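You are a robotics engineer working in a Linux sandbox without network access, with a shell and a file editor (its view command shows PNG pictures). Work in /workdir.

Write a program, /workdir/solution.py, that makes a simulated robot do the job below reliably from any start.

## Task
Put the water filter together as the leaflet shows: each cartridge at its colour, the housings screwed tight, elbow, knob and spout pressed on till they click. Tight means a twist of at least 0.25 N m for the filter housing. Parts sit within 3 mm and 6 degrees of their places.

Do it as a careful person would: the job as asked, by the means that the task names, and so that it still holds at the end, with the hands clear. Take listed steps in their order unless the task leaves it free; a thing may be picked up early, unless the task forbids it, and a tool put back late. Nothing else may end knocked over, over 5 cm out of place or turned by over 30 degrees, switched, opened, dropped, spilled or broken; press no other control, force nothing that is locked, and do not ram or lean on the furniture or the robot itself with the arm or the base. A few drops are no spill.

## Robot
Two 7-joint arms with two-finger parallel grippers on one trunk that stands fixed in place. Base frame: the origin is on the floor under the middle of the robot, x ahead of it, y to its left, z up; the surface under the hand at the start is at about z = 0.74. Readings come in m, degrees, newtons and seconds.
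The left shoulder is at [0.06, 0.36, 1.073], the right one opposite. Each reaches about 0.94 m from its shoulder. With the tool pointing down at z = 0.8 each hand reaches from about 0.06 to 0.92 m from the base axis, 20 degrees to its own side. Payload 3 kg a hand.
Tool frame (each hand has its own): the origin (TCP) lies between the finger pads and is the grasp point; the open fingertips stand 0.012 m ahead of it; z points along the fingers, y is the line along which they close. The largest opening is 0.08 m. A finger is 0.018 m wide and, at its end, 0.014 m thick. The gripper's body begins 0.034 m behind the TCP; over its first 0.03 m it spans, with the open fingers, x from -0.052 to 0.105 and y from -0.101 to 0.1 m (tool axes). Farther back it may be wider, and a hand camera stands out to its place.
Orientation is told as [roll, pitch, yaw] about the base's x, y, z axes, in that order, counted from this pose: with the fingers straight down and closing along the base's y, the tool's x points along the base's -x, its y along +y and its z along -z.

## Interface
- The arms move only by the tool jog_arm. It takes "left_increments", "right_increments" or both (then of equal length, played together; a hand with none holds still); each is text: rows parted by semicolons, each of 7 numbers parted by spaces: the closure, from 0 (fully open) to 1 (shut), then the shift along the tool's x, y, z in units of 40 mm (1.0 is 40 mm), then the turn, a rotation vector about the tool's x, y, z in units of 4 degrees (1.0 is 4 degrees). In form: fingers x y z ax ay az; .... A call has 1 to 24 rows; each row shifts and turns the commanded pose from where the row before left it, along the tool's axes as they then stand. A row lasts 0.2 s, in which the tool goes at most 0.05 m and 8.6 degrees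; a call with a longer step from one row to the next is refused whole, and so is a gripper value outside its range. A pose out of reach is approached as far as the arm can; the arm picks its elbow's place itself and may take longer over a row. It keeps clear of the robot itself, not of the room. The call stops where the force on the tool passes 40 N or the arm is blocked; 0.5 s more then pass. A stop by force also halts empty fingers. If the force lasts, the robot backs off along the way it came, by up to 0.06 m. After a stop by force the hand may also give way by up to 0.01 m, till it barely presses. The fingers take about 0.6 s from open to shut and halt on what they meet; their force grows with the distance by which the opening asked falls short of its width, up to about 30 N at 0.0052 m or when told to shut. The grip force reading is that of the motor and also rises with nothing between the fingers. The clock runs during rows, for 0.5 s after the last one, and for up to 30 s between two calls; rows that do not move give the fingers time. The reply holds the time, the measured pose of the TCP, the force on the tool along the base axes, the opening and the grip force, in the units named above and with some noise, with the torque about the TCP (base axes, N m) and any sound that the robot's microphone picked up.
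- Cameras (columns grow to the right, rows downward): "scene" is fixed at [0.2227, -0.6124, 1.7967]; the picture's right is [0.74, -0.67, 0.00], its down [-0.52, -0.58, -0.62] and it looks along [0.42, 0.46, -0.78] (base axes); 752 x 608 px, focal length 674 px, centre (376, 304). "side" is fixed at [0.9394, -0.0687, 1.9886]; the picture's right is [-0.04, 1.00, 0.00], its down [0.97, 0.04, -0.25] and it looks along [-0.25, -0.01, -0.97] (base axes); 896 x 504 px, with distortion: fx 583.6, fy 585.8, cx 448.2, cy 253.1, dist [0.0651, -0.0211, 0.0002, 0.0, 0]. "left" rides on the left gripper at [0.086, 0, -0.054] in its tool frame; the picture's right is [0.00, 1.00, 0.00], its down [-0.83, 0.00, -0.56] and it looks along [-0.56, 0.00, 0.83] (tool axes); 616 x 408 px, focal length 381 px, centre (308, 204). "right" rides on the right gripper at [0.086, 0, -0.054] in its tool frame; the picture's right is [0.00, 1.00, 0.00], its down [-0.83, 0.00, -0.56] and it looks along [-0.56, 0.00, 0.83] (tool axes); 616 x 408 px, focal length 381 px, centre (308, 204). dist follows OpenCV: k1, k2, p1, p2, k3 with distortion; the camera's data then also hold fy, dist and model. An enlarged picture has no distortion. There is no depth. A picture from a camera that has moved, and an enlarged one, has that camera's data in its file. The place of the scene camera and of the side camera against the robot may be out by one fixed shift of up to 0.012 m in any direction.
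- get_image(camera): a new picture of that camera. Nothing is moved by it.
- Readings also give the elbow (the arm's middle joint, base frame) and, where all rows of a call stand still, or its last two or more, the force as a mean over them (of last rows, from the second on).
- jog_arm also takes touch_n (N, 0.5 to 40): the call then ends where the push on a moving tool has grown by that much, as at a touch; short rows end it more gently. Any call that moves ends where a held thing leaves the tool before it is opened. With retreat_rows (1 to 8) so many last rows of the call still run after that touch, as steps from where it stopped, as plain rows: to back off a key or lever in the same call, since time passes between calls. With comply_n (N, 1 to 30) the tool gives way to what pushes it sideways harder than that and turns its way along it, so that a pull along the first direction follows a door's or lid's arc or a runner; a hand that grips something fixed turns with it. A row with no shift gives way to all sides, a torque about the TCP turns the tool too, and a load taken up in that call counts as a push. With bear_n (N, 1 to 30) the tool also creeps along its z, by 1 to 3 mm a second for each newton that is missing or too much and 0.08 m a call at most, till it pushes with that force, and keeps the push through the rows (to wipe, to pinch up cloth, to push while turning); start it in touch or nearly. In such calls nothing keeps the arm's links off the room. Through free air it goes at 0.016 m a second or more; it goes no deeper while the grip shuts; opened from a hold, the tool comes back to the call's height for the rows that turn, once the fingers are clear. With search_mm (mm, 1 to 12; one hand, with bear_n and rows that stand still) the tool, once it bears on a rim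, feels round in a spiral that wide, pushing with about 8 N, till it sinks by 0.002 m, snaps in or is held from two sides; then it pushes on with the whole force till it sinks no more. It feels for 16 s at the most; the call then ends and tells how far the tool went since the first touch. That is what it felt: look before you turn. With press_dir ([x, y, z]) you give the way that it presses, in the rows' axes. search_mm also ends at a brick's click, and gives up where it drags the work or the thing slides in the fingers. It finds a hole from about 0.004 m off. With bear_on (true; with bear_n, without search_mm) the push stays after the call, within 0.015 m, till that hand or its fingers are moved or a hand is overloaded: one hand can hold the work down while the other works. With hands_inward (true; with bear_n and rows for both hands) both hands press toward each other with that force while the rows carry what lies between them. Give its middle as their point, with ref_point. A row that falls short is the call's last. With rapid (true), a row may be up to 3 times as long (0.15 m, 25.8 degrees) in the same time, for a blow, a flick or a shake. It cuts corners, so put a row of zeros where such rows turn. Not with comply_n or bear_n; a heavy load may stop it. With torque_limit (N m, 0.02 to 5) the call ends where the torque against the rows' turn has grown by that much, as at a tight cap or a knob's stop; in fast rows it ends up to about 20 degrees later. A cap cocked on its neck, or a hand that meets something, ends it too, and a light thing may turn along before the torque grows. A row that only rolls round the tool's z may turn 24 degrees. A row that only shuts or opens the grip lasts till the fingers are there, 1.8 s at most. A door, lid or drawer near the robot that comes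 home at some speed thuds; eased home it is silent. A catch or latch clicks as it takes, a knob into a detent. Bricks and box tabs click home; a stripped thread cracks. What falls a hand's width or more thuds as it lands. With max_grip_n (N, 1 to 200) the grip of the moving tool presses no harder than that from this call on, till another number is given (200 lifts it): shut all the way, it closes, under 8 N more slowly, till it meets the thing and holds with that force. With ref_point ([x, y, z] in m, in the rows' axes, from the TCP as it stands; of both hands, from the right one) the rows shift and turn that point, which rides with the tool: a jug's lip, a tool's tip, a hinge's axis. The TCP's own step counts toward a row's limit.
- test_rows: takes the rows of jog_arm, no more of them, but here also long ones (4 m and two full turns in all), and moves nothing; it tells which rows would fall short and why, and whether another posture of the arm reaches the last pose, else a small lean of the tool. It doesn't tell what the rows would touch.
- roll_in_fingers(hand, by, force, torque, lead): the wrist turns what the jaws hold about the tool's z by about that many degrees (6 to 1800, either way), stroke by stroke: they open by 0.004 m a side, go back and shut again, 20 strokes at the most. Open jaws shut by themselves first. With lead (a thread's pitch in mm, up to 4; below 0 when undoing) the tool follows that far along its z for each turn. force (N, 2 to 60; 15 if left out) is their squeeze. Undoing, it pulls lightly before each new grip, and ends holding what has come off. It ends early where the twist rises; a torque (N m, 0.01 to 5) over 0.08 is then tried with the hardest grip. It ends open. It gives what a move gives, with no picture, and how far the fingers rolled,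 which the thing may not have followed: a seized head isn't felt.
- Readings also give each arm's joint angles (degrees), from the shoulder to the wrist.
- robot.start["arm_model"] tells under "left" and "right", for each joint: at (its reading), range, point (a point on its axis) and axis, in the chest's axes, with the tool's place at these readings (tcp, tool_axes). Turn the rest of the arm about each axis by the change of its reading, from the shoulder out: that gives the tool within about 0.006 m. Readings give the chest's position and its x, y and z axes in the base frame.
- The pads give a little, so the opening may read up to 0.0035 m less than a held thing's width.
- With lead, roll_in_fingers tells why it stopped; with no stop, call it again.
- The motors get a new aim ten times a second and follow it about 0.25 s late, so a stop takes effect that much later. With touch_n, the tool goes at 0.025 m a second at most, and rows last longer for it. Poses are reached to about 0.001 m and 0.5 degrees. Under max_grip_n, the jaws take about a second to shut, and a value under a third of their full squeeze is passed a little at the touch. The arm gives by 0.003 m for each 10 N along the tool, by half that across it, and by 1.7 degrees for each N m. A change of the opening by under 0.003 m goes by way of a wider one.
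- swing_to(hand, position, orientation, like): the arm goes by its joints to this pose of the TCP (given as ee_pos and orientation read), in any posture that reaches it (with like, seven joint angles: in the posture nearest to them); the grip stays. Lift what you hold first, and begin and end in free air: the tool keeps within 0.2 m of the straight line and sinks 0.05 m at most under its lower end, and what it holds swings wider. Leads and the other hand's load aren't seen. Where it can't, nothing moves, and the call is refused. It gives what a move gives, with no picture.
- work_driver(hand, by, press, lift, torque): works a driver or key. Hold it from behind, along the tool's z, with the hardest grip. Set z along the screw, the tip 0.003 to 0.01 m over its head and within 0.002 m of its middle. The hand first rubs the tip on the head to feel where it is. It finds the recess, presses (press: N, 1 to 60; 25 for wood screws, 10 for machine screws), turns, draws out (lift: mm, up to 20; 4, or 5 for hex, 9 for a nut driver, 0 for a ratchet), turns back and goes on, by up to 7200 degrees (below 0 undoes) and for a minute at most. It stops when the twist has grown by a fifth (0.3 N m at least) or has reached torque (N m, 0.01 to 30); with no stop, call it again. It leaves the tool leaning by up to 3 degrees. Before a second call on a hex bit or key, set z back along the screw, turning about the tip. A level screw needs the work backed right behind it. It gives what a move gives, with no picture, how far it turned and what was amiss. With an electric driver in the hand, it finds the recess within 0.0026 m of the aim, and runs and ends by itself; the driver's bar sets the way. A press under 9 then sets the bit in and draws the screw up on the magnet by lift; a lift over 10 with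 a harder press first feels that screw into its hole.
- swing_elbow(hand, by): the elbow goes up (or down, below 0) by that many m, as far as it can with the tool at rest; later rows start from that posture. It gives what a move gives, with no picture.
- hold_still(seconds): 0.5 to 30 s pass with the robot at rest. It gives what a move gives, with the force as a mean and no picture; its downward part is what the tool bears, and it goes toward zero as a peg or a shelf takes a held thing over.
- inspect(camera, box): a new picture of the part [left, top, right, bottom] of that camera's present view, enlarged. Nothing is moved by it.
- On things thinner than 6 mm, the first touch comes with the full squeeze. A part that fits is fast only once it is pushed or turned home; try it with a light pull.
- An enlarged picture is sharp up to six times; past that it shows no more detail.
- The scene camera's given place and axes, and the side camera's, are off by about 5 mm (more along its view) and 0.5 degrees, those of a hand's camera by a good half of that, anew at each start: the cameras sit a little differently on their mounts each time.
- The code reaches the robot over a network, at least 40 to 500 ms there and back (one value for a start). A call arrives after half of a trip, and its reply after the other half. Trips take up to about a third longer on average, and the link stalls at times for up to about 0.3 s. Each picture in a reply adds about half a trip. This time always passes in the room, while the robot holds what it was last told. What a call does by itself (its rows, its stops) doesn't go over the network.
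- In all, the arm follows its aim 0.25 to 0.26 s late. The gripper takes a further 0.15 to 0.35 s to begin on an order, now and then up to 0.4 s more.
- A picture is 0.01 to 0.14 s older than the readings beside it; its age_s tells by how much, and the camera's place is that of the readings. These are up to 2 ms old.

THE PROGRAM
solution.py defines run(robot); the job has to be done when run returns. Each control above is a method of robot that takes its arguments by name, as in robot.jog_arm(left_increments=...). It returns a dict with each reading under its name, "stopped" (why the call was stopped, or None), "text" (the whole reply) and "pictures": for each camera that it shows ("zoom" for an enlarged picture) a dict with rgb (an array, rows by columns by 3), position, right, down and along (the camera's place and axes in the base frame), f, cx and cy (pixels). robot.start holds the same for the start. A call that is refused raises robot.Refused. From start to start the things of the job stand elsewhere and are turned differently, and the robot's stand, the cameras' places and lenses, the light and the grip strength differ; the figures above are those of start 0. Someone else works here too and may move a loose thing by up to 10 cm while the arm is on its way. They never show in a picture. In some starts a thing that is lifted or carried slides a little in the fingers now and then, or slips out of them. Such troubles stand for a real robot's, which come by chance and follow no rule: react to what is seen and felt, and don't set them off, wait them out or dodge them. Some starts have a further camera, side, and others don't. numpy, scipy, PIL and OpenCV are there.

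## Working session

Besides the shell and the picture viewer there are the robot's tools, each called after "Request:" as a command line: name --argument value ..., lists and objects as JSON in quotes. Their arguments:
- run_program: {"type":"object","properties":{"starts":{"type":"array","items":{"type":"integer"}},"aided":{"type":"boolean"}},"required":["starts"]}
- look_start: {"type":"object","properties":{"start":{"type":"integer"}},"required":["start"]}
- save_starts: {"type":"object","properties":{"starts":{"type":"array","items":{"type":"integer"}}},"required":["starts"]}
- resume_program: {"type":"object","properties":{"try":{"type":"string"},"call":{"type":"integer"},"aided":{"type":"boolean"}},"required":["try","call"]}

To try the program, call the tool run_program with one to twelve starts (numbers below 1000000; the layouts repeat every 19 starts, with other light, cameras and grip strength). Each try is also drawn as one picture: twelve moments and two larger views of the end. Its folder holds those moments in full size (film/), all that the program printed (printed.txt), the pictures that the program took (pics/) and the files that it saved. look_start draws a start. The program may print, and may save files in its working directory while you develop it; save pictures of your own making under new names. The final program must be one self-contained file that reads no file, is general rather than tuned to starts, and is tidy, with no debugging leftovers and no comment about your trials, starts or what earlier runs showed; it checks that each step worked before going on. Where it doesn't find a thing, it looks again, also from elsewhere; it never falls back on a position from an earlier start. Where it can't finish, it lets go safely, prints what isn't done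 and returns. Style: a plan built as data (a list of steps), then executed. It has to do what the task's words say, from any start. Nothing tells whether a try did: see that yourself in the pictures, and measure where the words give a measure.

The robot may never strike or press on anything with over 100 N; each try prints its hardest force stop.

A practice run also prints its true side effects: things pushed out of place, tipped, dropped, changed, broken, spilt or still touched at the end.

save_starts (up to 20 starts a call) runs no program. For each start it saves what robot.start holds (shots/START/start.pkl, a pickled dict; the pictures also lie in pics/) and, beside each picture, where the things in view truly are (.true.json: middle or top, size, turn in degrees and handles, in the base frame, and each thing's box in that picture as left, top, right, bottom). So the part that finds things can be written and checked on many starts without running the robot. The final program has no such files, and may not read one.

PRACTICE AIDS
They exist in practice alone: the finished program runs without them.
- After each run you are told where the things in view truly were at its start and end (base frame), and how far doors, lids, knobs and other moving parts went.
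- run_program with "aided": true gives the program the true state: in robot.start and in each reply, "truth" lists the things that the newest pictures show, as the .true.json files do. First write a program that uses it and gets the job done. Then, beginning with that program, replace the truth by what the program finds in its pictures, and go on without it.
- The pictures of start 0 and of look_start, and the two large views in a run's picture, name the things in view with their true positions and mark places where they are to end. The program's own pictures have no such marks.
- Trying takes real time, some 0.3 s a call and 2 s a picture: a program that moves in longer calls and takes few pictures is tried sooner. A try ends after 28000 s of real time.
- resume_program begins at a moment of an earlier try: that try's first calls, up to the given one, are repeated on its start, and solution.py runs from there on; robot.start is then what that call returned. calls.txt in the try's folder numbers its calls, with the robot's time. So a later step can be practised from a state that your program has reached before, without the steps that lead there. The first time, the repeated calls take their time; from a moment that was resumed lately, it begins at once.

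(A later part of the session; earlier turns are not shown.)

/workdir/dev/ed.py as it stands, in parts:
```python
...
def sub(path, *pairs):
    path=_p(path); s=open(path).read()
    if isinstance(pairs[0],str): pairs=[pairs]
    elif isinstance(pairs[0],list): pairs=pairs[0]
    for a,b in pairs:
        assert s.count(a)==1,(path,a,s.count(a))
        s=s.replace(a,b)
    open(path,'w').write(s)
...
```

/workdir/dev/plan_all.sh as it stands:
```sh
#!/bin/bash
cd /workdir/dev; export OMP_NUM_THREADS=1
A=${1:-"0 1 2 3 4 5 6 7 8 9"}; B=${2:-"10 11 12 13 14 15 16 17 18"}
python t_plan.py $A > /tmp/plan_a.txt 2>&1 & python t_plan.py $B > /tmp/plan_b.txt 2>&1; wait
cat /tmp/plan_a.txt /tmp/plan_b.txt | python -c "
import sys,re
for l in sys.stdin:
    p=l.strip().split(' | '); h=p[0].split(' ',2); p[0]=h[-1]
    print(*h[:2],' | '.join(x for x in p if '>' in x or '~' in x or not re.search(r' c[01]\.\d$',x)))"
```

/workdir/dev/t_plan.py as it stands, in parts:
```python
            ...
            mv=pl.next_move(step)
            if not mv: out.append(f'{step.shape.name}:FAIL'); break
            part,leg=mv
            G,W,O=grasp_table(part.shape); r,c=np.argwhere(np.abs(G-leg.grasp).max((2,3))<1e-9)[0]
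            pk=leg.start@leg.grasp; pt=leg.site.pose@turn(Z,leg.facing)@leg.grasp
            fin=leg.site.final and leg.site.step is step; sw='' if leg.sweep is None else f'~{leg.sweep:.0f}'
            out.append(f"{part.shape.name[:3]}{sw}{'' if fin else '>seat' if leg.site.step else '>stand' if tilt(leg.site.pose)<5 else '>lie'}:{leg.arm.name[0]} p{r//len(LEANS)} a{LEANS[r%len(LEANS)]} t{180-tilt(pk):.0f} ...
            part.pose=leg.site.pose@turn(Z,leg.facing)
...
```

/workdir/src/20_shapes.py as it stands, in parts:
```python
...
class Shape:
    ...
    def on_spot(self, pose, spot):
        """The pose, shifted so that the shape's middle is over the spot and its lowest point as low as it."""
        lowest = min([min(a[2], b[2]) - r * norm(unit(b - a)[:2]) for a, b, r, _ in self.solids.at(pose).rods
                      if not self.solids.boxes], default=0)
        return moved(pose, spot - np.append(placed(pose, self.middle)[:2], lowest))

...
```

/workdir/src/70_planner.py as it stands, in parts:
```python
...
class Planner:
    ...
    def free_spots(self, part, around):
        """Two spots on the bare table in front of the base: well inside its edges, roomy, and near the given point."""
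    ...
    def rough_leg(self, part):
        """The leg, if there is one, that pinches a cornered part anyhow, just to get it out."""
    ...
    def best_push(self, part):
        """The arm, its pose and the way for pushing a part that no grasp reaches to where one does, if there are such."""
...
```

```bash
cd /workdir; cat src/80_worker.py src/60_scene.py src/50_plan.py
```

```text
# ------------------------------------------------------------------------------ moving and looking

CRUISING = 0.155
CLEARANCE = 0.02
GENTLE = 0.012

# Where the left hand's camera stands and what it looks at, from the base; the right hand mirrors them.
OVERVIEWS = [((-0.30, 0.10, 0.45), (-0.02, 0.10)), ((-0.20, 0.25, 0.45), (0.05, 0.0))]
CLOSE_UPS = [((-0.22, 0.0, 0.18), (0, 0)), ((-0.11, 0.16, 0.25), (0, 0)), ((-0.08, 0.03, 0.30), (0, 0))]
ROUNDABOUT = [((-0.15, 0.10, 0.34), (0, 0)), ((-0.15, -0.10, 0.34), (0, 0)), ((-0.03, 0.03, 0.38), (0, 0))]
SURVEYS = [[((-0.10, 0.12, 0.45), (0.02, 0.40)), ((-0.10, 0.33, 0.44), (0.10, 0.36)),
            ((-0.07, 0.44, 0.42), (0.06, 0.15)), ((-0.42, 0.32, 0.44), (-0.18, 0.33))],
           [((-0.05, 0.05, 0.36), (0.08, 0.05)), ((-0.02, 0.22, 0.36), (0.14, 0.25)), ((-0.02, 0.45, 0.36), (0.14, 0.45)),
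            ((-0.25, 0.48, 0.36), (-0.10, 0.48)), ((-0.25, 0.25, 0.36), (-0.10, 0.25)), ((-0.33, 0.08, 0.36), (-0.22, 0.05)),
            ((-0.33, 0.0, 0.40), (-0.33, 0.16))]]


class Worker:
    """The robot's two arms and what they know: carries hands about and takes pictures."""

    def __init__(self, robot):
        self.robot, readings = robot, dict(robot.start)
        self.arms = [Arm(robot, name, readings) for name in ("left", "right")]
        self.scene = Scene()
        self.planner = Planner(self.scene, self.arms)

    def nearest_arm(self, point):
        return max(self.arms, key=lambda arm: arm.side * point[1])

    def check(self, arm, stopped, what):
        """Raises Trouble if the load is gone or the move was stopped."""
        if arm.load:
            arm.load.pose = arm.tool @ arm.hold
            if arm.opening < 0.004:
                raise Trouble(f"the {arm.load.shape.name} slipped out")
        if stopped:
            raise Trouble(f"{what}: {stopped}")

    def course(self, arm, goal):
        """The lowest crossing to over the goal that clears all that is known, or else the roomiest.

        Returns its two ends, the posture at the far one, and whether it is tighter in between than at either.
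        """
        postures = np.array([arm.joints, arm.linkage.solve(goal[None])[0][0]])
        cloud, obstacles, ends, courses = arm.cloud(), self.scene.solids(arm.load), np.array([arm.tool, goal]), []
        hanging = (rotated(ends, cloud[:, :3])[..., 2] - cloud[:, 3]).min()
        for height in TABLE + CRUISING - hanging + np.arange(0, 0.2, 0.03):
            ends[:, 2, 3] = np.maximum(ends[:, 2, 3], height)
            postures, reached = arm.linkage.solve(ends, postures)
            way = arm.linkage.forward(np.linspace(*postures, 24))[0]
            clear = gaps(obstacles, way, cloud)
            pinched = clear.min() < min(0.006, clear[0] - 2 * MM, clear[-1] - 2 * MM)
            courses.append((min(clear.min(), CLEARANCE), -height,
                            *np.where(reached[:, None, None], ends, way[[0, -1]]), postures[1], pinched))
            if clear.min() >= min(CLEARANCE, 0.8 * clear[0], 0.8 * clear[-1]):
                break
        return max(courses, key=lambda option: option[:2])[2:]

    def hover(self, arm, goal):
        """Brings the hand over the goal: up, then across by its joints; by way of its home, if the way is tight."""
        for other in self.arms:
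            if other is not arm and apart(other.tool, other.home)[0] > 0.1 and goal is not arm.home:
                self.park(other)
        over_here, over_there, posture, tight = self.course(arm, goal)
        if tight and goal is not arm.home:
            self.park(arm)
            over_here, over_there, posture, _ = self.course(arm, goal)
        if apart(arm.tool, over_here)[0] > 0.008:
            self.check(arm, arm.go(over_here, 0.03), "rising")
        self.check(arm, arm.swing(over_there, posture), "crossing")

    def travel(self, arm, goal):
        self.hover(arm, goal)
        if apart(arm.tool, goal)[0] > 0.003:
            self.check(arm, arm.go(goal, GENTLE, rest=2), "coming down")

    def park(self, arm):
        self.hover(arm, arm.home)

    def look(self, arm, points=None):
        """A view from the hand, enlarged round the points if any are given."""
        if points is None:
            return View(self.robot.get_image(camera=arm.name)["pictures"][arm.name], arm)
        lens = self.robot.start["pictures"][arm.name]
        size = np.array(lens["rgb"].shape[1::-1])
        local = placed(inverse(arm.tool @ arm.mount @ arm.lens), points)
        pixels = np.clip(local[:, :2] / np.maximum(local[:, 2:], 0.01) * lens["f"] + [lens["cx"], lens["cy"]], 0, size)
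        half = size / 2 * np.clip(((np.ptp(pixels, axis=0) + 40) / size).max(), 1 / 4, 1)
        middle = np.clip((pixels.min(0) + pixels.max(0)) / 2, half, size - half)
        box = np.round([*(middle - half), *(middle + half)]).tolist()
        return View(self.robot.inspect(camera=arm.name, box=box)["pictures"]["zoom"], arm, enlarged=True)

    def close_view(self, arm, shape, poses):
        return self.look(arm, placed(np.array(poses), shape.skin[:, :3]).reshape(-1, 3))

    def step_aside(self, arm, tool):
        """Hovers beside the pose, for a view from another side."""
        inward = unit((arm.linkage.shoulder - origin(tool)) * [1, 1, 0])
        aside = tool[:3, 1] * np.sign(dot(tool[:3, 1], inward)) * [1, 1, 0]
        poses = moved(tool, 0.06 * np.array([aside, -aside, inward]))
        room = gaps(self.scene.room, moved(poses, 0.1 * Z), arm.cloud())
        self.hover(arm, poses[np.minimum(room, 1.5 * CLEARANCE).argmax()])

    def view_from(self, arm, eye, target):
        """A view of the target from the eye, or from as near to it as the hand can safely get."""
        shifts = np.linspace(0, 0.2, 21)[:, None] * unit((arm.linkage.shoulder - eye) * [1, 1, 0])
        eyes = eye + np.vstack([shifts, shifts + 0.05 * Z, shifts + 0.1 * Z])
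        along = unit(target - eyes)
        right = unit(np.cross(Z, along))
        tools = frame(eyes, np.stack([right, np.cross(along, right), along], -1)) @ inverse(arm.mount)
        obstacles = self.scene.solids(arm.load)
        usable = (self.planner.arm_cost(arm, tools, obstacles)[0] < 1.5) & (gaps(obstacles, tools, arm.cloud()) > 0.035)
        if not usable.any():
            return []
        self.travel(arm, tools[usable.argmax()])
        return [self.look(arm)]

    def views_from(self, arm, centre, stations):
        mirror = np.array([1, arm.side, 1])
        return [view for eye, target in stations
                for view in self.view_from(arm, centre + mirror * eye, centre + mirror * [*target, 0.02])]

    def find_base(self, arms):
        """Looks over the table in front of the robot till the base is seen."""
        ahead, views = np.array([0.72, 0, TABLE]), []
        for station in OVERVIEWS:
            for arm in arms:
                views += self.views_from(arm, ahead, [station])
                if views and self.scene.find_base(views):
                    return views
        raise Trouble("the base is not to be seen")

    def get_ready(self):
        """Finds the base, fits both cameras' mounts to it, and finds all else."""
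        scene = self.scene
        for arm in self.arms:
            arm.grip(FULL_OPENING)
            self.park(arm)
        self.arms[0].wait(1)
        for arm in self.arms:
            arm.mount = inverse(arm.tool) @ self.look(arm).mount
        self.find_base(self.arms)
        close, wide = [], []
        for arm in self.arms:
            views = self.views_from(arm, origin(scene.base.pose), OVERVIEWS[:1] + CLOSE_UPS)
            close += views
            wide += [views[0], views[-1], *self.views_from(arm, origin(scene.base.pose), SURVEYS[0])]
        pose = fit(BASE, scene.base.pose, close, (8, 6, 5, 4) + NEAR + FINE[-2:], (10, (0.1, 0.1, 5)), Solids(),
                   calibrate=self.arms)
        scene.table = pose[2, 3]
        scene.shift_base(pose)
        scene.find_furniture(wide)
        for _ in range(2):
            scene.find_parts(wide)
        self.search()
        return True

    def look_for_lost(self):
        """Looks round every place where a part has just gone missing."""
        scene = self.scene
        for part in scene.missing():
            if part.pose is None and part.last_seen is not None:
                spot, part.last_seen = np.append(part.last_seen[:2], TABLE), None
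                views = self.views_from(self.nearest_arm(spot), spot, ROUNDABOUT)
                if norm(spot - origin(scene.base.pose)) < 0.2:
                    self.see_base(views, 3)
                scene.take_stock(views)

    def search(self, shape=None):
        """Looks all over the table, from ever more places, while a part (of the shape, if one is given) is missing."""
        scene = self.scene
        for stations in SURVEYS[::-1]:
            if scene.missing(shape):
                scene.take_stock([view for arm in self.arms for view in
                                  self.views_from(arm, origin(scene.base.pose), OVERVIEWS[:1] + CLOSE_UPS[-1:] + stations)])
                scene.mirages.clear()

    def see_base(self, views, slack):
        """Refits the base, which may have slid by about the slack (mm).  Tells whether it is there, for all one sees."""
        scene = self.scene
        screens = scene.solids(scene.base)
        if sum(view.shows(placed(scene.base.pose, BASE.edges[:, :3]), screens).sum() for view in views) < 25:
            return True
        pose = fit(BASE, scene.base.pose, views, WIDE[1:] + FINE if slack > 2 else NEAR[1:] + FINE,
                   ((slack, slack, 0.05), (0.02, 0.02, 0.5 * slack)), screens)
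        if support(BASE, pose, views, screens, whole=False) < 0.3:
            return False
        scene.shift_base(pose)
        return True


# --------------------------------------------------------------------------------------- the scene

CONVINCING = 0.29


@dataclass(eq=False)
class Thing:
    shape: Shape
    pose: np.ndarray = None
    step: Step = None
    last_seen: np.ndarray = None
    fast: bool = False

    @property
    def middle(self):
        return placed(self.pose, self.shape.middle)


class Scene:
    """What is known of the table.  A thing's pose is None while it is missing; a part at home has its step."""

    def __init__(self):
        self.base, self.leaflet = Thing(BASE), Thing(LEAFLET)
        self.boards = {1: Thing(CARTRIDGE_BOARD), -1: Thing(HOUSING_BOARD)}
        order = [HOUSING, *CARTRIDGES.values(), RING, KNOB, ELBOW, STRAINER, SPOUT]
        self.parts = [Thing(shape) for shape in sorted((step.shape for step in PLAN), key=order.index)]
        self.room = Solids(boxes=[block((0, 2000), (-2000, 2000), (0, TABLE / MM))])
        self.beyond, self.table, self.mirages = Solids(), TABLE, []

    def solids(self, *without):
        things = [self.base, self.leaflet, *self.boards.values(), *self.parts]
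        return sum((thing.shape.solids.at(thing.pose) for thing in things
                    if thing.pose is not None and thing not in without), self.room)

    def loose(self, shape=None):
        return [part for part in self.parts if not part.step and part.pose is not None and shape in (None, part.shape)]

    def missing(self, shape=None):
        return [part for part in self.parts if part.pose is None and shape in (None, part.shape)]

    def seat(self, step, height, facing=0):
        return self.base.pose @ frame(np.array([*step.spot, height]) * MM) @ turn(Z, facing)

    def misfit(self, part, step):
        """How far the part's middle is from the axis of the step's seat (mm), its lean, and its underside's height."""
        offset = inverse(self.seat(step, 0)) @ part.pose
        return norm(placed(offset, part.shape.middle * Z)[:2]) / MM, tilt(offset), offset[2, 3] / MM

    def facing(self, part):
        return heading(inverse(self.base.pose) @ part.pose)

    def leeway(self, step, facings):
        """How far the step's part keeps from the housings when it sits on its seat, for each facing."""
        housings = [HOUSING.solids.at(self.seat(other, other.home)) for other in PLAN if other.shape is HOUSING]
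        return gaps(sum(housings, Solids()), self.seat(step, step.home, facings), step.shape.skin)

    def perched(self, part, step):
        """Whether the part is upright on the step's seat, past its rim."""
        shift, lean, height = self.misfit(part, step)
        return part.shape is step.shape and shift < 4.5 and lean < 6 and height < step.seated

    def on_seat(self, part, step):
        """Whether the part is on the step's seat and faces the right way."""
        return self.perched(part, step) and (step.facing is None or abs(wrapped(self.facing(part) - step.facing)) < 4)

    def seated(self, step):
        """The part that is on the step's seat, if any."""
        for part in self.loose(step.shape):
            if self.on_seat(part, step) and (part.fast or step.finish != "click"):
                part.step = step
        return next((part for part in self.parts if part.step is step), None)

    def ways_to_sit(self, step, part=None):
        """Poses in which a part may come to rest on the step's seat: home, high or hooked."""
        if part:
            facings = [self.facing(part)]
        else:
            facings = [0] if step.facing is None else all_round(30)
        level = [self.seat(step, height, facing) for height in {step.home, step.let_go} for facing in facings]
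        hooked = [self.seat(step, step.rim - drop, facing) @ turn(Y, lean)
                  for drop, lean in ((0, 3), (6, 22), (13, 12)) for facing in all_round(45)]
        return level + hooked * (step.shape is RING)

    def lose(self, part):
        part.last_seen, part.pose, part.step = part.middle, None, None

    def refute(self, part):
        """Loses a part that is not as it seemed; to find one there again will take better evidence."""
        self.mirages.append(part.middle)
        self.lose(part)

    def shift_base(self, pose):
        """Sets the base down flat on the table at the pose, and with it the parts that it bears."""
        pose = frame([*pose[:2, 3], self.table]) @ turn(Z, heading(pose))
        for part in self.parts:
            if part.step:
                part.pose = pose @ inverse(self.base.pose) @ part.pose
        self.base.pose = pose

    def floors(self, shape):
        """The heights of the surfaces on which the shape may stand."""
        return self.table + np.array([0, BOARD, PEDESTAL] + [DECK] * (shape not in (HOUSING, KNOB))) * MM

    def settled(self, shape, pose):
        """The pose, set exactly upright on the surface under it if it nearly is."""
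        floors = self.floors(shape)
        floor = floors[np.abs(floors - pose[2, 3]).argmin()]
        if tilt(pose) > 6 or abs(floor - pose[2, 3]) > 3 * MM:
            return pose
        return frame([*pose[:2, 3], floor]) @ turn(Z, heading(pose))

    def laid_flat(self, part):
        """The pose that the part takes when it sinks from its own onto its side on the table."""
        shape, axis = part.shape, part.pose[:3, 2]
        attitudes = np.array([rests[0] for rests in shape.rests if tilt(rests[0]) > 85])
        if len(attitudes) > 1:
            attitudes = turn(Z, heading(part.pose @ inverse(attitudes))) @ attitudes
            attitude = attitudes[apart(attitudes, part.pose)[1].argmin()]
        else:
            attitude = spin(np.radians(90 - tilt(part.pose)) * unit(np.cross(Z, axis + 1e-4 * X))) @ part.pose
        return shape.on_spot(attitude, [*part.middle[:2], self.table])

    def ways_to_rest(self, part):
        """Poses near the part's own in which it stands straight, or lies flat on the table, swung or slid a little."""
        if tilt(part.pose) < 45:
            standing = [frame([*part.pose[:2, 3], floor]) @ turn(Z, heading(part.pose)) for floor in self.floors(part.shape)]
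            return [moved(pose, slide * MM) for pose in standing for slide in grid([-4, 0, 4], [-4, 0, 4], [0])
                    if abs(pose[2, 3] - part.pose[2, 3]) < 0.012 and self.plausible(part.shape, pose, part)]
        if not self.plausible(part.shape, self.laid_flat(part), part):
            return []
        pose = self.laid_flat(part)
        sideways = unit(np.cross(Z, pose[:3, 2]))
        return [moved(about(placed(pose, 2 * part.shape.middle * Z), turn(Z, swing)) @ pose, slide * MM * sideways)
                for swing, slide in grid(np.arange(-28, 29, 4), [-5, 0, 5])]

    def steadied(self, part, pose, views):
        """The pose, refitted as standing on the surface under it if it nearly does."""
        upright = self.settled(part.shape, pose)
        if upright is pose:
            return pose
        return fit(part.shape, upright, views, NEAR[1:] + FINE, ((2, 2, 0.1), (0.1, 0.1, 5)), self.solids(part))

    def find_base(self, views):
        found = ranked(BASE, Chart(views).candidates(BASE, Solids(), 4), views, Solids(), ((10, 10, 2), (0.5, 0.5, 5)))
        if not found or found[0][0] < CONVINCING:
            return False
        self.shift_base(found[0][1])
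        return True

    def find_furniture(self, views):
        """The leaflet behind the base, the walls, the table's edges, the laden side table, and the two boards."""
        guesses = self.base.pose @ frame(grid([0.17, 0.18], np.arange(-0.06, 0.061, 0.012), [0]))
        self.leaflet.pose = ranked(LEAFLET, guesses, views, self.solids(self.leaflet), ((10, 10, 1), (0.3, 0.3, 2)))[0][1]
        self.room += Solids(boxes=[block((195, 400), (-900, 900), (0, 900), self.leaflet.pose),
                                   block((-700, 400), (640, 900), (0, 900), self.base.pose),
                                   block((-400, 400), (-1200, -660), (0, 120), self.base.pose)])
        self.beyond = Solids(boxes=[block((-900, 900), (-1400, -630), (-50, 300), self.base.pose),
                                    block((-900, -435), (-900, 900), (-50, 300), self.base.pose)])
        chart = Chart(views)
        for side, board in self.boards.items():
            other_side = Solids(boxes=[block((-900, 900), (0, -2000 * side), (-50, 300), self.base.pose)])
            guesses = chart.candidates(board.shape, other_side + self.beyond, 3)
            found = ranked(board.shape, guesses, views, self.solids(board), ((8, 8, 1), (0.2, 0.2, 4)))
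            board.pose = found[0][1] if found and found[0][0] > CONVINCING else None

    def best_twin(self, part, pose, views):
        twins = [twin for twin in pose @ np.array(part.shape.twins) if tilt(twin) < 135 and self.plausible(part.shape, twin)]
        return ranked(part.shape, twins, views, self.solids(part), (3, 10), NEAR)[:1]

    def find_parts(self, views, spare=6):
        """Searches the views for every missing part, trying so many spare candidates."""
        if not self.missing():
            return
        known = [placed(part.pose, part.shape.skin[:, :3]) for part in self.parts if part.pose is not None]
        chart = Chart(views, BEHIND_LEAFLET.at(self.leaflet.pose), known)
        for shape in dict.fromkeys(part.shape for part in self.missing()):
            missing = self.missing(shape)
            guesses = chart.candidates(shape, self.solids() + self.beyond, len(missing) + spare)
            for score, pose in ranked(shape, guesses, views, self.solids()):
                if missing and score > CONVINCING - 0.05 and self.plausible(shape, pose):
                    for score, pose in self.best_twin(missing[0], pose, views):
                        doubted = any(norm(placed(pose, shape.middle) - mirage) < 0.015 for mirage in self.mirages)
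                        if score > CONVINCING * (1.4 if doubted else 1):
                            missing.pop(0).pose = self.settled(shape, pose)

    def find_on_seats(self, views):
        """Searches the seats for every missing part."""
        for step in PLAN:
            missing = self.missing(step.shape)
            if missing:
                score, pose = likeliest(step.shape, self.ways_to_sit(step), views, self.solids())
                if score > 1.3 * CONVINCING and self.plausible(step.shape, pose):
                    missing[0].pose = self.settled(step.shape, pose)

    def plausible(self, shape, pose, *without):
        """Whether the shape rests on something there, and in nothing."""
        distances = self.solids(*without).distance(placed(pose, shape.skin[:, :3]))
        alone = all(norm(placed(pose, shape.middle) - part.middle) > 0.015 for part in self.loose() if part not in without)
        return alone and distances.min() < 6 * MM and np.mean(distances < -3.5 * MM) < 0.08

    def review(self, views):
        """Forgets the place of every loose part that the views should show there and do not; tells if there was one."""
        loose = self.loose()
        for part in loose:
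            screens = self.solids(part)
            showing = [view for view in views if view.shows(placed(part.pose, part.shape.skin[:, :3]), screens).mean() > 0.7
                       and norm(origin(view.camera) - part.middle) < 0.65]
            if showing:
                score, pose = ranked(part.shape, [part.pose], showing, screens, (2, 3), NEAR)[0]
                if score < 0.55 * CONVINCING:
                    self.lose(part)
        return loose != self.loose()

    def take_stock(self, views):
        self.review(views)
        if views:
            self.find_parts(views)
            self.find_on_seats(views)
            self.find_parts(views, spare=45)


# ---------------------------------------------------------------------------------------- the plan

@dataclass(frozen=True)
class Step:
    """One part onto its seat.

    Heights (mm over the table) are those of the part's underside: where it meets the seat's rim, under which
    it counts as on the seat, down to which the hand brings it, and where it ends.
    """
    name: str
    shape: Shape
    spot: tuple
    rim: float
    seated: float
    let_go: float
    home: float
    finish: str
    facing: float = None


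BASE, LEAFLET = base_shape(), leaflet_shape()
BEHIND_LEAFLET = Solids(boxes=[block((-10, 300), (-215, 215), (-300, 4), turn(Y, -60.3))])
CARTRIDGE_BOARD = board_shape(*[(x, -55, 21, 25) for x in (-95, 0, 95)])
HOUSING_BOARD = board_shape((-112, 54, 21, 11), (107, 76, 30, 6))
RING, HOUSING, STRAINER = ring_shape(), housing_shape(), strainer_shape()
ELBOW, KNOB, SPOUT = elbow_shape(), knob_shape(), spout_shape()
CARTRIDGES = {colour: cartridge_shape(colour) for colour in NECKS}

PLAN = [
    *[Step(f"sealing ring over the {colour} neck", RING, spot, rim=53, seated=37, let_go=41, home=34, finish="lay")
      for colour, spot in NECKS.items()],
    *[Step(f"{colour} cartridge at its colour", CARTRIDGES[colour], spot, rim=53, seated=38, let_go=34, home=34,
           finish="lay") for colour, spot in NECKS.items()],
    *[Step(f"housing screwed tight over the {colour} cartridge", HOUSING, spot, rim=53, seated=51, let_go=48, home=39,
           finish="screw") for colour, spot in NECKS.items()],
    Step("strainer in the inlet", STRAINER, PORT, rim=49, seated=44, let_go=38, home=34, finish="lay"),
    Step("elbow clicked onto the inlet", ELBOW, PORT, rim=49, seated=44, let_go=34, home=34, finish="click", facing=90),
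    Step("knob clicked onto its stem", KNOB, STEM, rim=54, seated=48, let_go=37.5, home=37.5, finish="click"),
    Step("spout clicked onto its post", SPOUT, POST, rim=56, seated=48, let_go=34, home=34, finish="click", facing=-90),
]
```

```bash
cd /workdir; cat dev/harness.py dev/lib.py; cat dev/sm dev/ln; ls /workdir /workdir/runs 2>/dev/null | head -60
```

```text
# ================= DEV HARNESS =================
import time as _t, pickle as _pk, traceback as _tb, os as _os, builtins as _bi
_f=open('log.txt','a')
def print(*a):
    _bi.print(*a,file=_f,flush=True)
    if a and not str(a[0]).startswith((' ','#')): _bi.print(*a)
np.set_printoptions(precision=1,suppress=True,linewidth=200)
NAMES={'housing':'filter housing','blue cartridge':'mineral cartridge','black cartridge':'carbon cartridge','white cartridge':'sediment cartridge','ring':'sealing ring','knob':'tap knob','elbow':'inlet elbow','strainer':'thimble strainer','spout':'swivel spout','base':'water filter base'}
LIMIT=3300; TROUBLES=9; PROBE=0
class Proxy:
    def __init__(s,r): s.r=r; s.start=r.start; s.Refused=r.Refused; s.n=0; s.truth=r.start.get('truth'); s.tape=[]; s.t0=_t.time(); s.npic=0; s.troubles=0
    def __getattr__(s,name):
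        f=getattr(s.r,name)
        def call(**k):
            if _t.time()-s.t0>LIMIT or s.troubles>TROUBLES: raise RuntimeError('harness limit')
            s.n+=1
            try: r=f(**k)
            except s.r.Refused as e:
                print('  ',s.n,name,'REFUSED',e,k); s.n-=1; raise
            if r.get('truth') is not None: s.truth=r['truth']
            s.tape.append((name,k,r))
            h=k.get('hand') or k.get('camera') or ('left' if 'left_increments' in k else 'right' if 'right_increments' in k else s.h); s.h=h
            if name in('get_image','inspect'): s.npic+=1; print('  ',s.n,name,h,k.get('box',''),'pic',s.npic); return r
            rows=k.get(h+'_increments'); o={a:b for a,b in k.items() if 'increments' not in a and a not in('hand','position','orientation','like')}
            extra=[l for l in r['text'].split('\n') if not l.startswith(('left_','right_','chest','time','stops so','left joints','right joints','truth'))]
            print('  ',s.n,f"t{r['time']:.0f}",name[:5],h[0],(rows.count(';')+1,rows[:4]) if rows else '',o or '',np.array(r[h+'_ee_pos'])*1e3,r[h+'_orientation'],'F',r.get(h+'_mean force',r[h+'_wrist_force']),'M',r[h+'_moment'],'w',r[h+'_grip_width'],[e.replace('the force on the tool changed by as much as was asked','TOUCH')[:110] for e in extra] or '')
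            return r
        return call
def _err(P,th):
    if not P.truth or th.pose is None: return ''
    T=[t for t in P.truth if t['name']==NAMES[th.shape.name]]
    if not T: return 'notruth'
    t=min(T,key=lambda t:norm(th.middle-t['centre'])); return f"err {(th.middle-t['centre'])*1e3} tilt {tilt(th.pose):.1f}/{t.get('tilt')} hd {heading(th.pose):.0f}/{t.get('yaw')}"
def _wrap(cls,name,after=None,before=None):
    f=getattr(cls,name)
    def g(self,*a,**k):
        if before: before(self,*a,**k)
        r=f(self,*a,**k)
        if after: after(self,r,*a,**k)
        return r
    setattr(cls,name,g)
def _sup(self,th,views,**k): return f"sup {support(th.shape,th.pose,views,self.scene.solids(th),**k):.2f}"
_wrap(Fitter,'watch',lambda s,r,arm,part,*a,**k:print('# watch',part.shape.name,origin(part.pose)*1e3,_err(s.robot,part)))
def _b(s,arm,view): s._h=arm.hold
def _a(s,r,arm,view):
    p=view.tool@arm.hold; q=view.tool@s._h
    print('# load',arm.load.shape.name,'dtool',(origin(arm.hold)-origin(s._h))*1e3,np.degrees(turn_vector(arm.hold@inverse(s._h))),f'sup {support(arm.load.shape,p,[view],s.scene.solids(arm.load),whole=False):.2f}',_err(s.robot,arm.load))
_wrap(Fitter,'see_load',_a,_b)
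def _b(s,*a): s._p=s.scene.base.pose
_wrap(Fitter,'see_base',lambda s,r,views,*a:print('# base',r,(origin(s.scene.base.pose)-origin(s._p))*1e3,f'{heading(s.scene.base.pose):.2f}',_sup(s,s.scene.base,views,whole=False),_err(s.robot,s.scene.base)),_b)
def _leg(s,part,leg):
    G,W,O=grasp_table(part.shape); r,c=np.argwhere(np.abs(G-leg.grasp).max((2,3))<1e-9)[0]
    pk=leg.start@leg.grasp; pt=leg.site.pose@turn(Z,leg.facing)@leg.grasp
    print(f"# LEG {part.shape.name} {part.middle*1e3} tilt {tilt(part.pose):.0f} -> {'home' if leg.site.final and leg.site.step else 'seat' if leg.site.step else origin(leg.site.pose)*1e3} {leg.arm.name} p{r//len(LEANS)} a{LEANS[r%len(LEANS)]} t{180-tilt(pk):.0f} r{lean_and_roll(pk)[1]:.0f}/{lean_and_roll(pt)[1]:.0f} c{leg.cost:.1f} f{leg.facing:.0f} sw{leg.sweep}")
_wrap(Fitter,'carry',lambda s,r,part,leg:print('# carried',part.shape.name,leg.site.step and (np.array(s.scene.misfit(part,leg.site.step)),s.scene.on_seat(part,leg.site.step))),_leg)
_wrap(Fitter,'get_ready',lambda s,r:[print('# found',p.shape.name,None if p.pose is None else p.middle*1e3) for p in s.scene.parts]+[print('# lens',origin(a.lens)*1e3,np.degrees(turn_vector(a.lens)),origin(a.mount)*1e3) for a in s.arms])
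def _state(s):
    sc=s.scene; ix=lambda st:None if st is None else PLAN.index(st)
    return dict(base=sc.base.pose,leaflet=sc.leaflet.pose,boards={k:b.pose for k,b in sc.boards.items()},parts=[(p.pose,ix(p.step),p.last_seen) for p in sc.parts],fast=[p.fast for p in sc.parts],room=(sc.room.rods,sc.room.boxes),beyond=(sc.beyond.rods,sc.beyond.boxes),
                arms=[dict(closure=a.closure,mount=a.mount,lens=a.lens) for a in s.arms],readings={k:v for k,v in s.arms[0].readings.items() if k!='pictures'},n=s.robot.n)
def _ck(s,step):
    i=PLAN.index(step); print(f'# STEP {i} {step.name} at call {s.robot.n} real {_t.time()-s.robot.t0:.0f}s cpu {_t.process_time():.0f}s')
    if 'start0' not in dir(s): s.start0=1; _pk.dump({k:v for k,v in s.robot.start.items()},open('start.pkl','wb'))
    _pk.dump(_state(s),open(f'state{i}.pkl','wb'))

def _att(s,name,action):
    try: return action()
    except (Trouble,s.robot.Refused) as t:
        s.robot.troubles+=1; print(f"{name[:12]}..{name[-12:]}: {str(t).replace('the force on the tool changed by as much as was asked','TOUCH').split(';')[0][:100]}")
Fitter.attempt=_att
EVENTS=[]
def _events(name):
    f=getattr(Fitter,name)
    def g(s,*a,**k):
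        ix=lambda p:None if p is None else s.scene.parts.index(p)
        e=dict(kind=name,before=_state(s),hold=[(ix(x.load),x.hold) for x in s.arms],part=next((ix(x) for x in a if isinstance(x,Thing)),None)); EVENTS.append(e)
        try: return f(s,*a,**k)
        finally: e.update(after=_state(s),hold2=[(ix(x.load),x.hold) for x in s.arms],truth=s.robot.truth)
    setattr(Fitter,name,g)
for _n in('watch','see_load','see_base','look_back','look_for_lost'): _events(_n)
_run=run
def run(robot):
    P=Proxy(robot)
    if RESUME:
        D=_pk.load(open(f'/workdir/runs/{RESUME[0]}/state{RESUME[1]}.pkl','rb')); S=_pk.load(open(f'/workdir/runs/{RESUME[0]}/start.pkl','rb'))
        P.start=dict(S,**D['readings']); P.n=D['n']
        def ready(s):
            sc=s.scene; sc.base.pose=D['base']; sc.table=D['base'][2,3]; sc.leaflet.pose=D['leaflet']; sc.room=Solids(*D['room']); sc.beyond=Solids(*D['beyond'])
            for k,b in sc.boards.items(): b.pose=D['boards'][k]
            for p,(q,i,l) in zip(sc.parts,D['parts']): p.pose,p.step,p.last_seen=q,None if i is None else PLAN[i],l
            for a,d in zip(s.arms,D['arms']): a.__dict__.update(d); a.linkage=Linkage(S['arm_model'][a.name],np.array(S['chest position']))
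            return True
        Fitter.get_ready=ready
    if PROBE:
        a=Arm(P,'right',dict(P.start))
        for lean,x0 in (45,.925),(0,.84):
            T=[frame([x0+.003*i,-.36,.75])@turn(Y,-lean)@POINTING_DOWN for i in range(14)]
            print('# probe',lean,robot.test_rows(**a.rows(T))['text'][:900])
    per=Fitter.persist
    def persist(s,name,action,tries):
        step=next((x for x in PLAN if x.name==name),None)
        if step:
            if (RESUME and PLAN.index(step)<RESUME[1]) or (STEPS and PLAN.index(step) not in STEPS): return True
            if STEPS and PLAN.index(step)>8 and 8 not in STEPS and not hasattr(s,'ghost'):
                s.ghost=1
                for i,x in enumerate(PLAN):
                    if i in (6,7,8,10,11) and i not in STEPS: s.scene.room+=x.shape.solids.at(s.scene.seat(x,x.home,x.facing or 0))
            _ck(s,step)
        return per(s,name,action,tries)
    Fitter.persist=persist
    try: _run(P)
    except Exception: print('CRASH',_tb.format_exc()[-(500 if 'harness limit' not in _tb.format_exc() else 28):])
    print(f'# END real {_t.time()-P.t0:.0f}s cpu {_t.process_time():.0f}s pics {P.npic}')
    _pk.dump((P.start,P.tape),open('tape.pkl','wb')); _pk.dump((P.n-len(P.tape),EVENTS),open('events.pkl','wb'))
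import glob,pickle,time,types,sys
for _f in sorted(glob.glob('/workdir/src/*.py')): exec(compile(open(_f).read(),_f,'exec'))
class FakeArm:
    def __init__(s,n): s.name=n; s.lens=np.eye(4); s.mount=CAMERA_MOUNT
def load(s):
    d=pickle.load(open(f'/workdir/data/{s}.pkl','rb')); arms={n:FakeArm(n) for n in('left','right')}; V=[]
    for p in d['pics']:
        a=arms[p['hand']]; a.tool=p['tool']; a.opening=p['opening']; V.append(View(p,a))
    return d,arms,V
def overlay(v,items,scale=1,crop=None):
    im=np.clip(v.rgb,0,255).astype('u1')
    im=cv2.resize(im,None,fx=scale,fy=scale,interpolation=cv2.INTER_CUBIC)
    for it in items:
        sh,pose=it[:2]; col=it[2] if len(it)>2 else (0,255,0)
        P,_=sh.outline(pose,origin(v.camera)); ok=v.shows(P,sh.opaque.at(pose))
        for u in (v.project(P[ok])[0]+.5)*scale-.5: cv2.circle(im,(int(u[0]*8),int(u[1]*8)),6,col,-1,shift=3)
    if crop is not None:
        c=((v.project(crop[0][None])[0][0]+.5)*scale); im=cv2.getRectSubPix(im,(crop[1],crop[1]),(float(round(c[0]))+.5,float(round(c[1]))+.5))
    return im
def sheet(ims,name,cols=3,s=1):
    h=max(i.shape[0] for i in ims);w=max(i.shape[1] for i in ims)
    ims=[np.pad(i,((0,h-i.shape[0]),(0,w-i.shape[1]),(0,0))) for i in ims]
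    while len(ims)%cols: ims.append(ims[0]*0)
    im=np.vstack([np.hstack(ims[i:i+cols]) for i in range(0,len(ims),cols)])
    cv2.imwrite('/workdir/view/'+name,cv2.resize(im,None,fx=s,fy=s,interpolation=cv2.INTER_AREA)[...,::-1])
def scene_of(s):
    D=pickle.load(open(f'/workdir/data/scene{s}.pkl','rb')); sc=Scene(); sc.base.pose=D['base']; sc.table=D['base'][2,3]; sc.leaflet.pose=D['leaflet']; sc.room=Solids(*D['room'])
    for k,b in sc.boards.items(): b.pose=D['boards'][k]
    for p,q in zip(sc.parts,D['parts']): p.pose=q
    sc.room+=Solids(boxes=[block((-400, 400), (-1200, -660), (0, 120), sc.base.pose)])
    return sc
def loaded(s):
    d,arms,V=load(s); l=pickle.load(open('/workdir/data/cal.pkl','rb'))[s][1]
    for n in arms: arms[n].lens=l[n]
    return d,arms,V
np.set_printoptions(precision=1,suppress=True,linewidth=200)
NAMES={'housing':'filter housing','blue cartridge':'mineral cartridge','black cartridge':'carbon cartridge','white cartridge':'sediment cartridge','ring':'sealing ring','knob':'tap knob','elbow':'inlet elbow','strainer':'thimble strainer','spout':'swivel spout','base':'water filter base'}
class Run:
    def __init__(s,name):
        s.start,s.tape=pickle.load(open(f'/workdir/runs/{name}/tape.pkl','rb')); s.off,s.events=pickle.load(open(f'/workdir/runs/{name}/events.pkl','rb')); s.off*=s.off>5
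    def fitter(s,e,when='before'):
        D=e[when]; f=Fitter(types.SimpleNamespace(start=s.start)); sc=f.scene
        sc.base.pose=D['base']; sc.table=D['base'][2,3]; sc.leaflet.pose=D['leaflet']; sc.room=Solids(*D['room']); sc.beyond=Solids(*D['beyond'])
        for k,b in sc.boards.items(): b.pose=D['boards'][k]
        for p,(q,i,l) in zip(sc.parts,D['parts']): p.pose,p.step,p.last_seen=q,None if i is None else PLAN[i],l
        f.arms[0].readings.update(D['readings'])
        for a,d,(i,h) in zip(f.arms,D['arms'],e['hold' if when=='before' else 'hold2']): a.__dict__.update(d); a.hold=h; a.load=None if i is None else sc.parts[i]
        return f
    def view(s,f,n):
        name,k,r=s.tape[n-1-s.off]; a=f.arms[k['camera']=='right']; 
        if name=='inspect': s.view(f,max(i for i in range(1+s.off,n) if s.tape[i-1-s.off][0]=='get_image' and s.tape[i-1-s.off][1]==dict(camera=a.name)))
        return View(list(r['pictures'].values())[0],a,name=='inspect')
    def event(s,n,kind=None):
        return next(e for e in s.events if e['after']['n']==n and kind in(None,e['kind']))
    def show(s,n,kind=None,scale=2):
        e=s.event(n,kind); f0,f1=s.fitter(e),s.fitter(e,'after'); v=s.view(f1,n); items=[]
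        for f,col in(f0,(255,255,0)),(f1,(0,255,0)):
            a=f.arms[v.arm.name=='right']
            if e['kind']=='see_load': items.append((a.load.shape,v.tool@a.hold,col))
            elif e['kind']=='see_base': items.append((BASE,f.scene.base.pose,col))
            elif f.scene.parts[e['part']].pose is not None: items.append((f.scene.parts[e['part']].shape,f.scene.parts[e['part']].pose,col))
        return overlay(v,items,scale)
#!/bin/bash
# sm RUN FROMSTEP [TOSTEP]: summary with call numbers
awk -v a="# STEP $2 " -v b="# STEP ${3:-99} " 'index($0,a)==1{p=1} index($0,b)==1{p=0} /^ +[0-9]+ /{n=$1; if(p&&/heard|left the tool|limit at|blocked|REFUSED|search_mm/){s=$0; sub(/.* w /,"w ",s); print n,substr(s,1,90)}; next} p&&!/^# base True/{print n,$0}' /workdir/runs/$1/log.txt | sed -E "s/ +/ /g; s/\[ /[/g; s/, /,/g; s/'//g; s/stopped in row ([0-9]+) \((left|right) hand\): /r\1 /; s/; the commanded pose.*//; s/ hd [^ ]*$//; s/# //; s/the force on the tool changed by as much as was asked/TOUCH/; s/cartridge/c/g" | cut -c1-150
#!/bin/bash
# ln RUN A B : log lines of calls A..B
awk -v a=$2 -v b=$3 '$1+0==a{p=1} $1+0>b{p=0} p' /workdir/runs/$1/log.txt | grep -v " get_image \| inspect " | sed -E "s/ +/ /g; s/jog_a //; s/\[ /[/g; s/, /,/g; s/'//g; s/stopped in row ([0-9]+) \((left|right) hand\): /r\1 /; s/; the commanded pose.*//" | cut -c1-${4:-190}
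/workdir:
build.sh
data
dev
ex.py
exlib.py
mont.py
pics
runs
shots
solution.py
src
start0
tr.py
view

/workdir/runs:
002_start0
003_start8
004_start12
005_start11
006_start11
007_start0
007_start1
007_start7
008_start10
008_start2
008_start3
008_start4
008_start5
008_start6
008_start8
008_start9
009_start11
009_start12
009_start13
009_start14
009_start15
009_start16
009_start17
009_start18
011_start2
011_start6
012_start2
012_start6
013_start6
014_start11
014_start2
014_start6
015_start6
016_start6
017_start11
017_start2
017_start3
017_start5
017_start6
017_start9
018_start6
019_start17
019_start6
```

```bash
cd /workdir/dev; python - <<'EOF'
from ed import sub
sub('/workdir/dev/t_plan.py', """            if not mv: out.append(f'{step.shape.name}:FAIL'); break
            part,leg=mv
""", """            part,leg=mv
            if not leg:
                out.append(f"{part.shape.name}:>{'rough' if pl.rough_leg(part) else 'push' if pl.best_push(part) else 'FAIL'}")
                spot=next(pl.free_spots(part,[0.5,0])); part.pose=part.shape.on_spot(part.pose,spot); continue
""")
EOF
cat ed.py; (time ./plan_all.sh) 2>&1 | tail -30
```

```text
def _p(path): return path if path.startswith('/') else '/workdir/src/'+path.replace('.py','')+'.py'
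def sub(path, *pairs):
    path=_p(path); s=open(path).read()
    if isinstance(pairs[0],str): pairs=[pairs]
    elif isinstance(pairs[0],list): pairs=pairs[0]
    for a,b in pairs:
        assert s.count(a)==1,(path,a,s.count(a))
        s=s.replace(a,b)
    open(path,'w').write(s)
def between(path,a,b,new):
    path=_p(path); s=open(path).read(); assert s.count(a)==1,(a,s.count(a)); i=s.index(a); j=s.index(b,i+len(a)) if b else len(s)
    open(path,'w').write(s[:i]+new+s[j:])
0 30s hou:r p0 a30 t60 r-149/110 c4.0 | spo>lie:r p18 a-37 t25 r-166/-14 c18.1 | spo>seat:r p0 a-75 t19 r45/-90 c8.5 | spo~90:r p5 a0 t0 r-0/90 c0.8
1 44s whi>stand:l p0 a45 t23 r-85/140 c4.4 | hou>stand:r p1 a-90 t0 r100/130 c6.7 | hou>stand:r p1 a-75 t25 r-6/60 c6.8 | spo>lie:r p19 a20 t18 r78/166 c17.1 | spo>seat:r p0 a-75 t19 r45/-90 c8.7 | spo~90:r p5 a0 t0 r0/90 c0.8
2 29s str:r p0 a20 t20 r130/20 c2.2 | spo>lie:r p19 a20 t21 r87/166 c17.6 | spo>seat:r p0 a-75 t19 r45/-90 c9.0 | spo~90:r p5 a0 t0 r0/90 c0.8
3 26s blu>stand:l p1 a-75 t15 r-83/-50 c5.4 | hou>stand:r p1 a-90 t20 r130/150 c7.1 | spo>seat:r p0 a-75 t20 r-173/-90 c7.9 | spo~110:r p5 a0 t0 r-20/90 c0.8
4 22s hou>stand:r p1 a-90 t1 r84/90 c6.7 | hou>lie:r p3 a-75 t17 r-54/134 c8.5 | hou:r p0 a30 t60 r135/-180 c3.2 | spo>seat:r p0 a-75 t19 r-76/-90 c8.7 | spo~70:r p5 a0 t0 r20/90 c0.7
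5 24s spo>lie:r p3 a-90 t11 r23/-0 c18.4 | spo>seat:r p0 a-75 t19 r-0/-90 c8.9 | spo~90:l p4 a0 t0 r-180/-90 c0.8
6 28s hou>stand:r p1 a-90 t10 r102/80 c6.5 | spo>lie:r p2 a75 t20 r-97/135 c15.2 | spo>seat:r p0 a-75 t19 r-45/-90 c8.6 | spo~90:r p5 a0 t0 r0/90 c0.8
7 35s bla>stand:l p1 a-75 t15 r-103/-60 c5.4 | elb>lie:r p1 a90 t7 r91/135 c6.0 | hou>lie:r p3 a-75 t17 r-36/134 c8.6 | hou:r p0 a30 t60 r135/150 c3.3 | str>stand:l p0 a0 t0 r160/-120 c6.9 | elb:l p1 a-75 t16 r-46/-170 c5.4 | spo>lie:r p2 a90 t3 r179/135 c15.0 | spo>seat:r p0 a-75 t19 r-45/-90 c8.8 | spo~90:r p5 a0 t0 r-0/90 c0.8
8 36s whi>stand:l p3 a-75 t21 r-85/-15 c8.8 | elb>lie:l p1 a90 t13 r51/180 c18.9 | elb>seat:l p1 a-75 t16 r1/80 c10.7 | elb:l p0 a30 t30 r20/-70 c2.0
9 26s hou>stand:r p0 a60 t31 r-105/-170 c5.6 | hou>stand:r p1 a-75 t25 r-2/-40 c6.8 | str>stand:r p0 a0 t0 r10/140 c4.8 | kno:r p0 a20 t20 r30/-0 c2.1
10 42s whi>stand:l p1 a-75 t15 r4/-50 c5.7 | bla>stand:l p1 a-75 t15 r-95/-50 c5.4 | hou>stand:r p1 a-75 t25 r127/60 c5.7 | elb:l p0 a10 t10 r37/-60 c2.3 | spo>lie:r p19 a20 t6 r21/166 c16.6 | spo>seat:r p0 a-75 t19 r45/-90 c8.8 | spo~90:r p5 a0 t0 r0/90 c0.8
11 29s str>stand:r p0 a-20 t20 r-170/40 c1.8 | spo>lie:r p0 a90 t9 r-12/180 c15.7 | spo>seat:r p0 a-75 t19 r0/-90 c8.5 | spo~90:r p5 a0 t0 r0/90 c0.8
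12 24s hou>stand:r p1 a-75 t15 r11/50 c6.3 | spo>seat:r p0 a-75 t18 r6/-90 c8.0 | spo~90:r p5 a0 t0 r-0/90 c0.8
13 24s str>stand:l p0 a10 t10 r150/150 c2.3 | hou>stand:r p1 a-75 t25 r8/20 c6.8 | hou>lie:r p3 a-75 t14 r-73/180 c9.4 | hou:l p0 a30 t60 r-180/-150 c4.0 | elb:l p0 a10 t10 r62/-60 c4.1 | spo>seat:r p0 a-75 t19 r120/-90 c8.2 | spo~90:r p5 a0 t0 r0/90 c0.8
14 39s bla>stand:l p0 a60 t31 r1/140 c5.3 | hou>lie:r p3 a-75 t17 r-24/134 c8.6 | hou:r p0 a30 t60 r135/160 c3.2 | elb>lie:r p1 a90 t4 r76/180 c16.7 | elb>seat:l p1 a-75 t16 r1/80 c10.2 | elb~-90:r p0 a20 t20 r20/-70 c2.1 | spo>seat:r p0 a-75 t20 r-170/-90 c8.0 | spo~90:r p5 a0 t0 r0/90 c0.8
15 14s bla>stand:l p0 a-75 t15 r-174/-60 c5.3 | hou>stand:r p1 a-90 t10 r88/140 c6.9 | spout:MISSING
16 29s hou>stand:r p1 a-90 t0 r79/80 c6.4 | kno:r p0 a20 t20 r175/0 c2.0 | spo>lie:r p11 a-20 t9 r8/89 c17.4 | spo>seat:r p0 a-75 t19 r-0/-90 c8.6 | spo~90:r p5 a0 t0 r0/90 c0.8
17 25s hou>stand:r p0 a75 t18 r-77/150 c7.7 | str>stand:r p0 a-45 t45 r-150/40 c7.1 | spo>seat:r p0 a-75 t19 r174/-90 c8.1 | spo~90:l p4 a0 t0 r-180/-90 c0.8
18 38s bla:l p0 a30 t34 r-69/-120 c2.1 | hou>lie:r p3 a-75 t18 r-73/179 c9.4 | hou:l p0 a30 t60 r-180/10 c4.0 | elb>lie:r p1 a90 t4 r111/180 c12.8 | elb:r p1 a-75 t16 r-1/-170 c6.2 | spo>lie:r p0 a60 t29 r-180/135 c14.9 | spo>seat:r p0 a-75 t19 r-45/-90 c8.7 | spo~90:l p4 a0 t0 r180/-90 c0.8

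real	5m0.821s
user	9m11.911s
sys	0m6.153s
```

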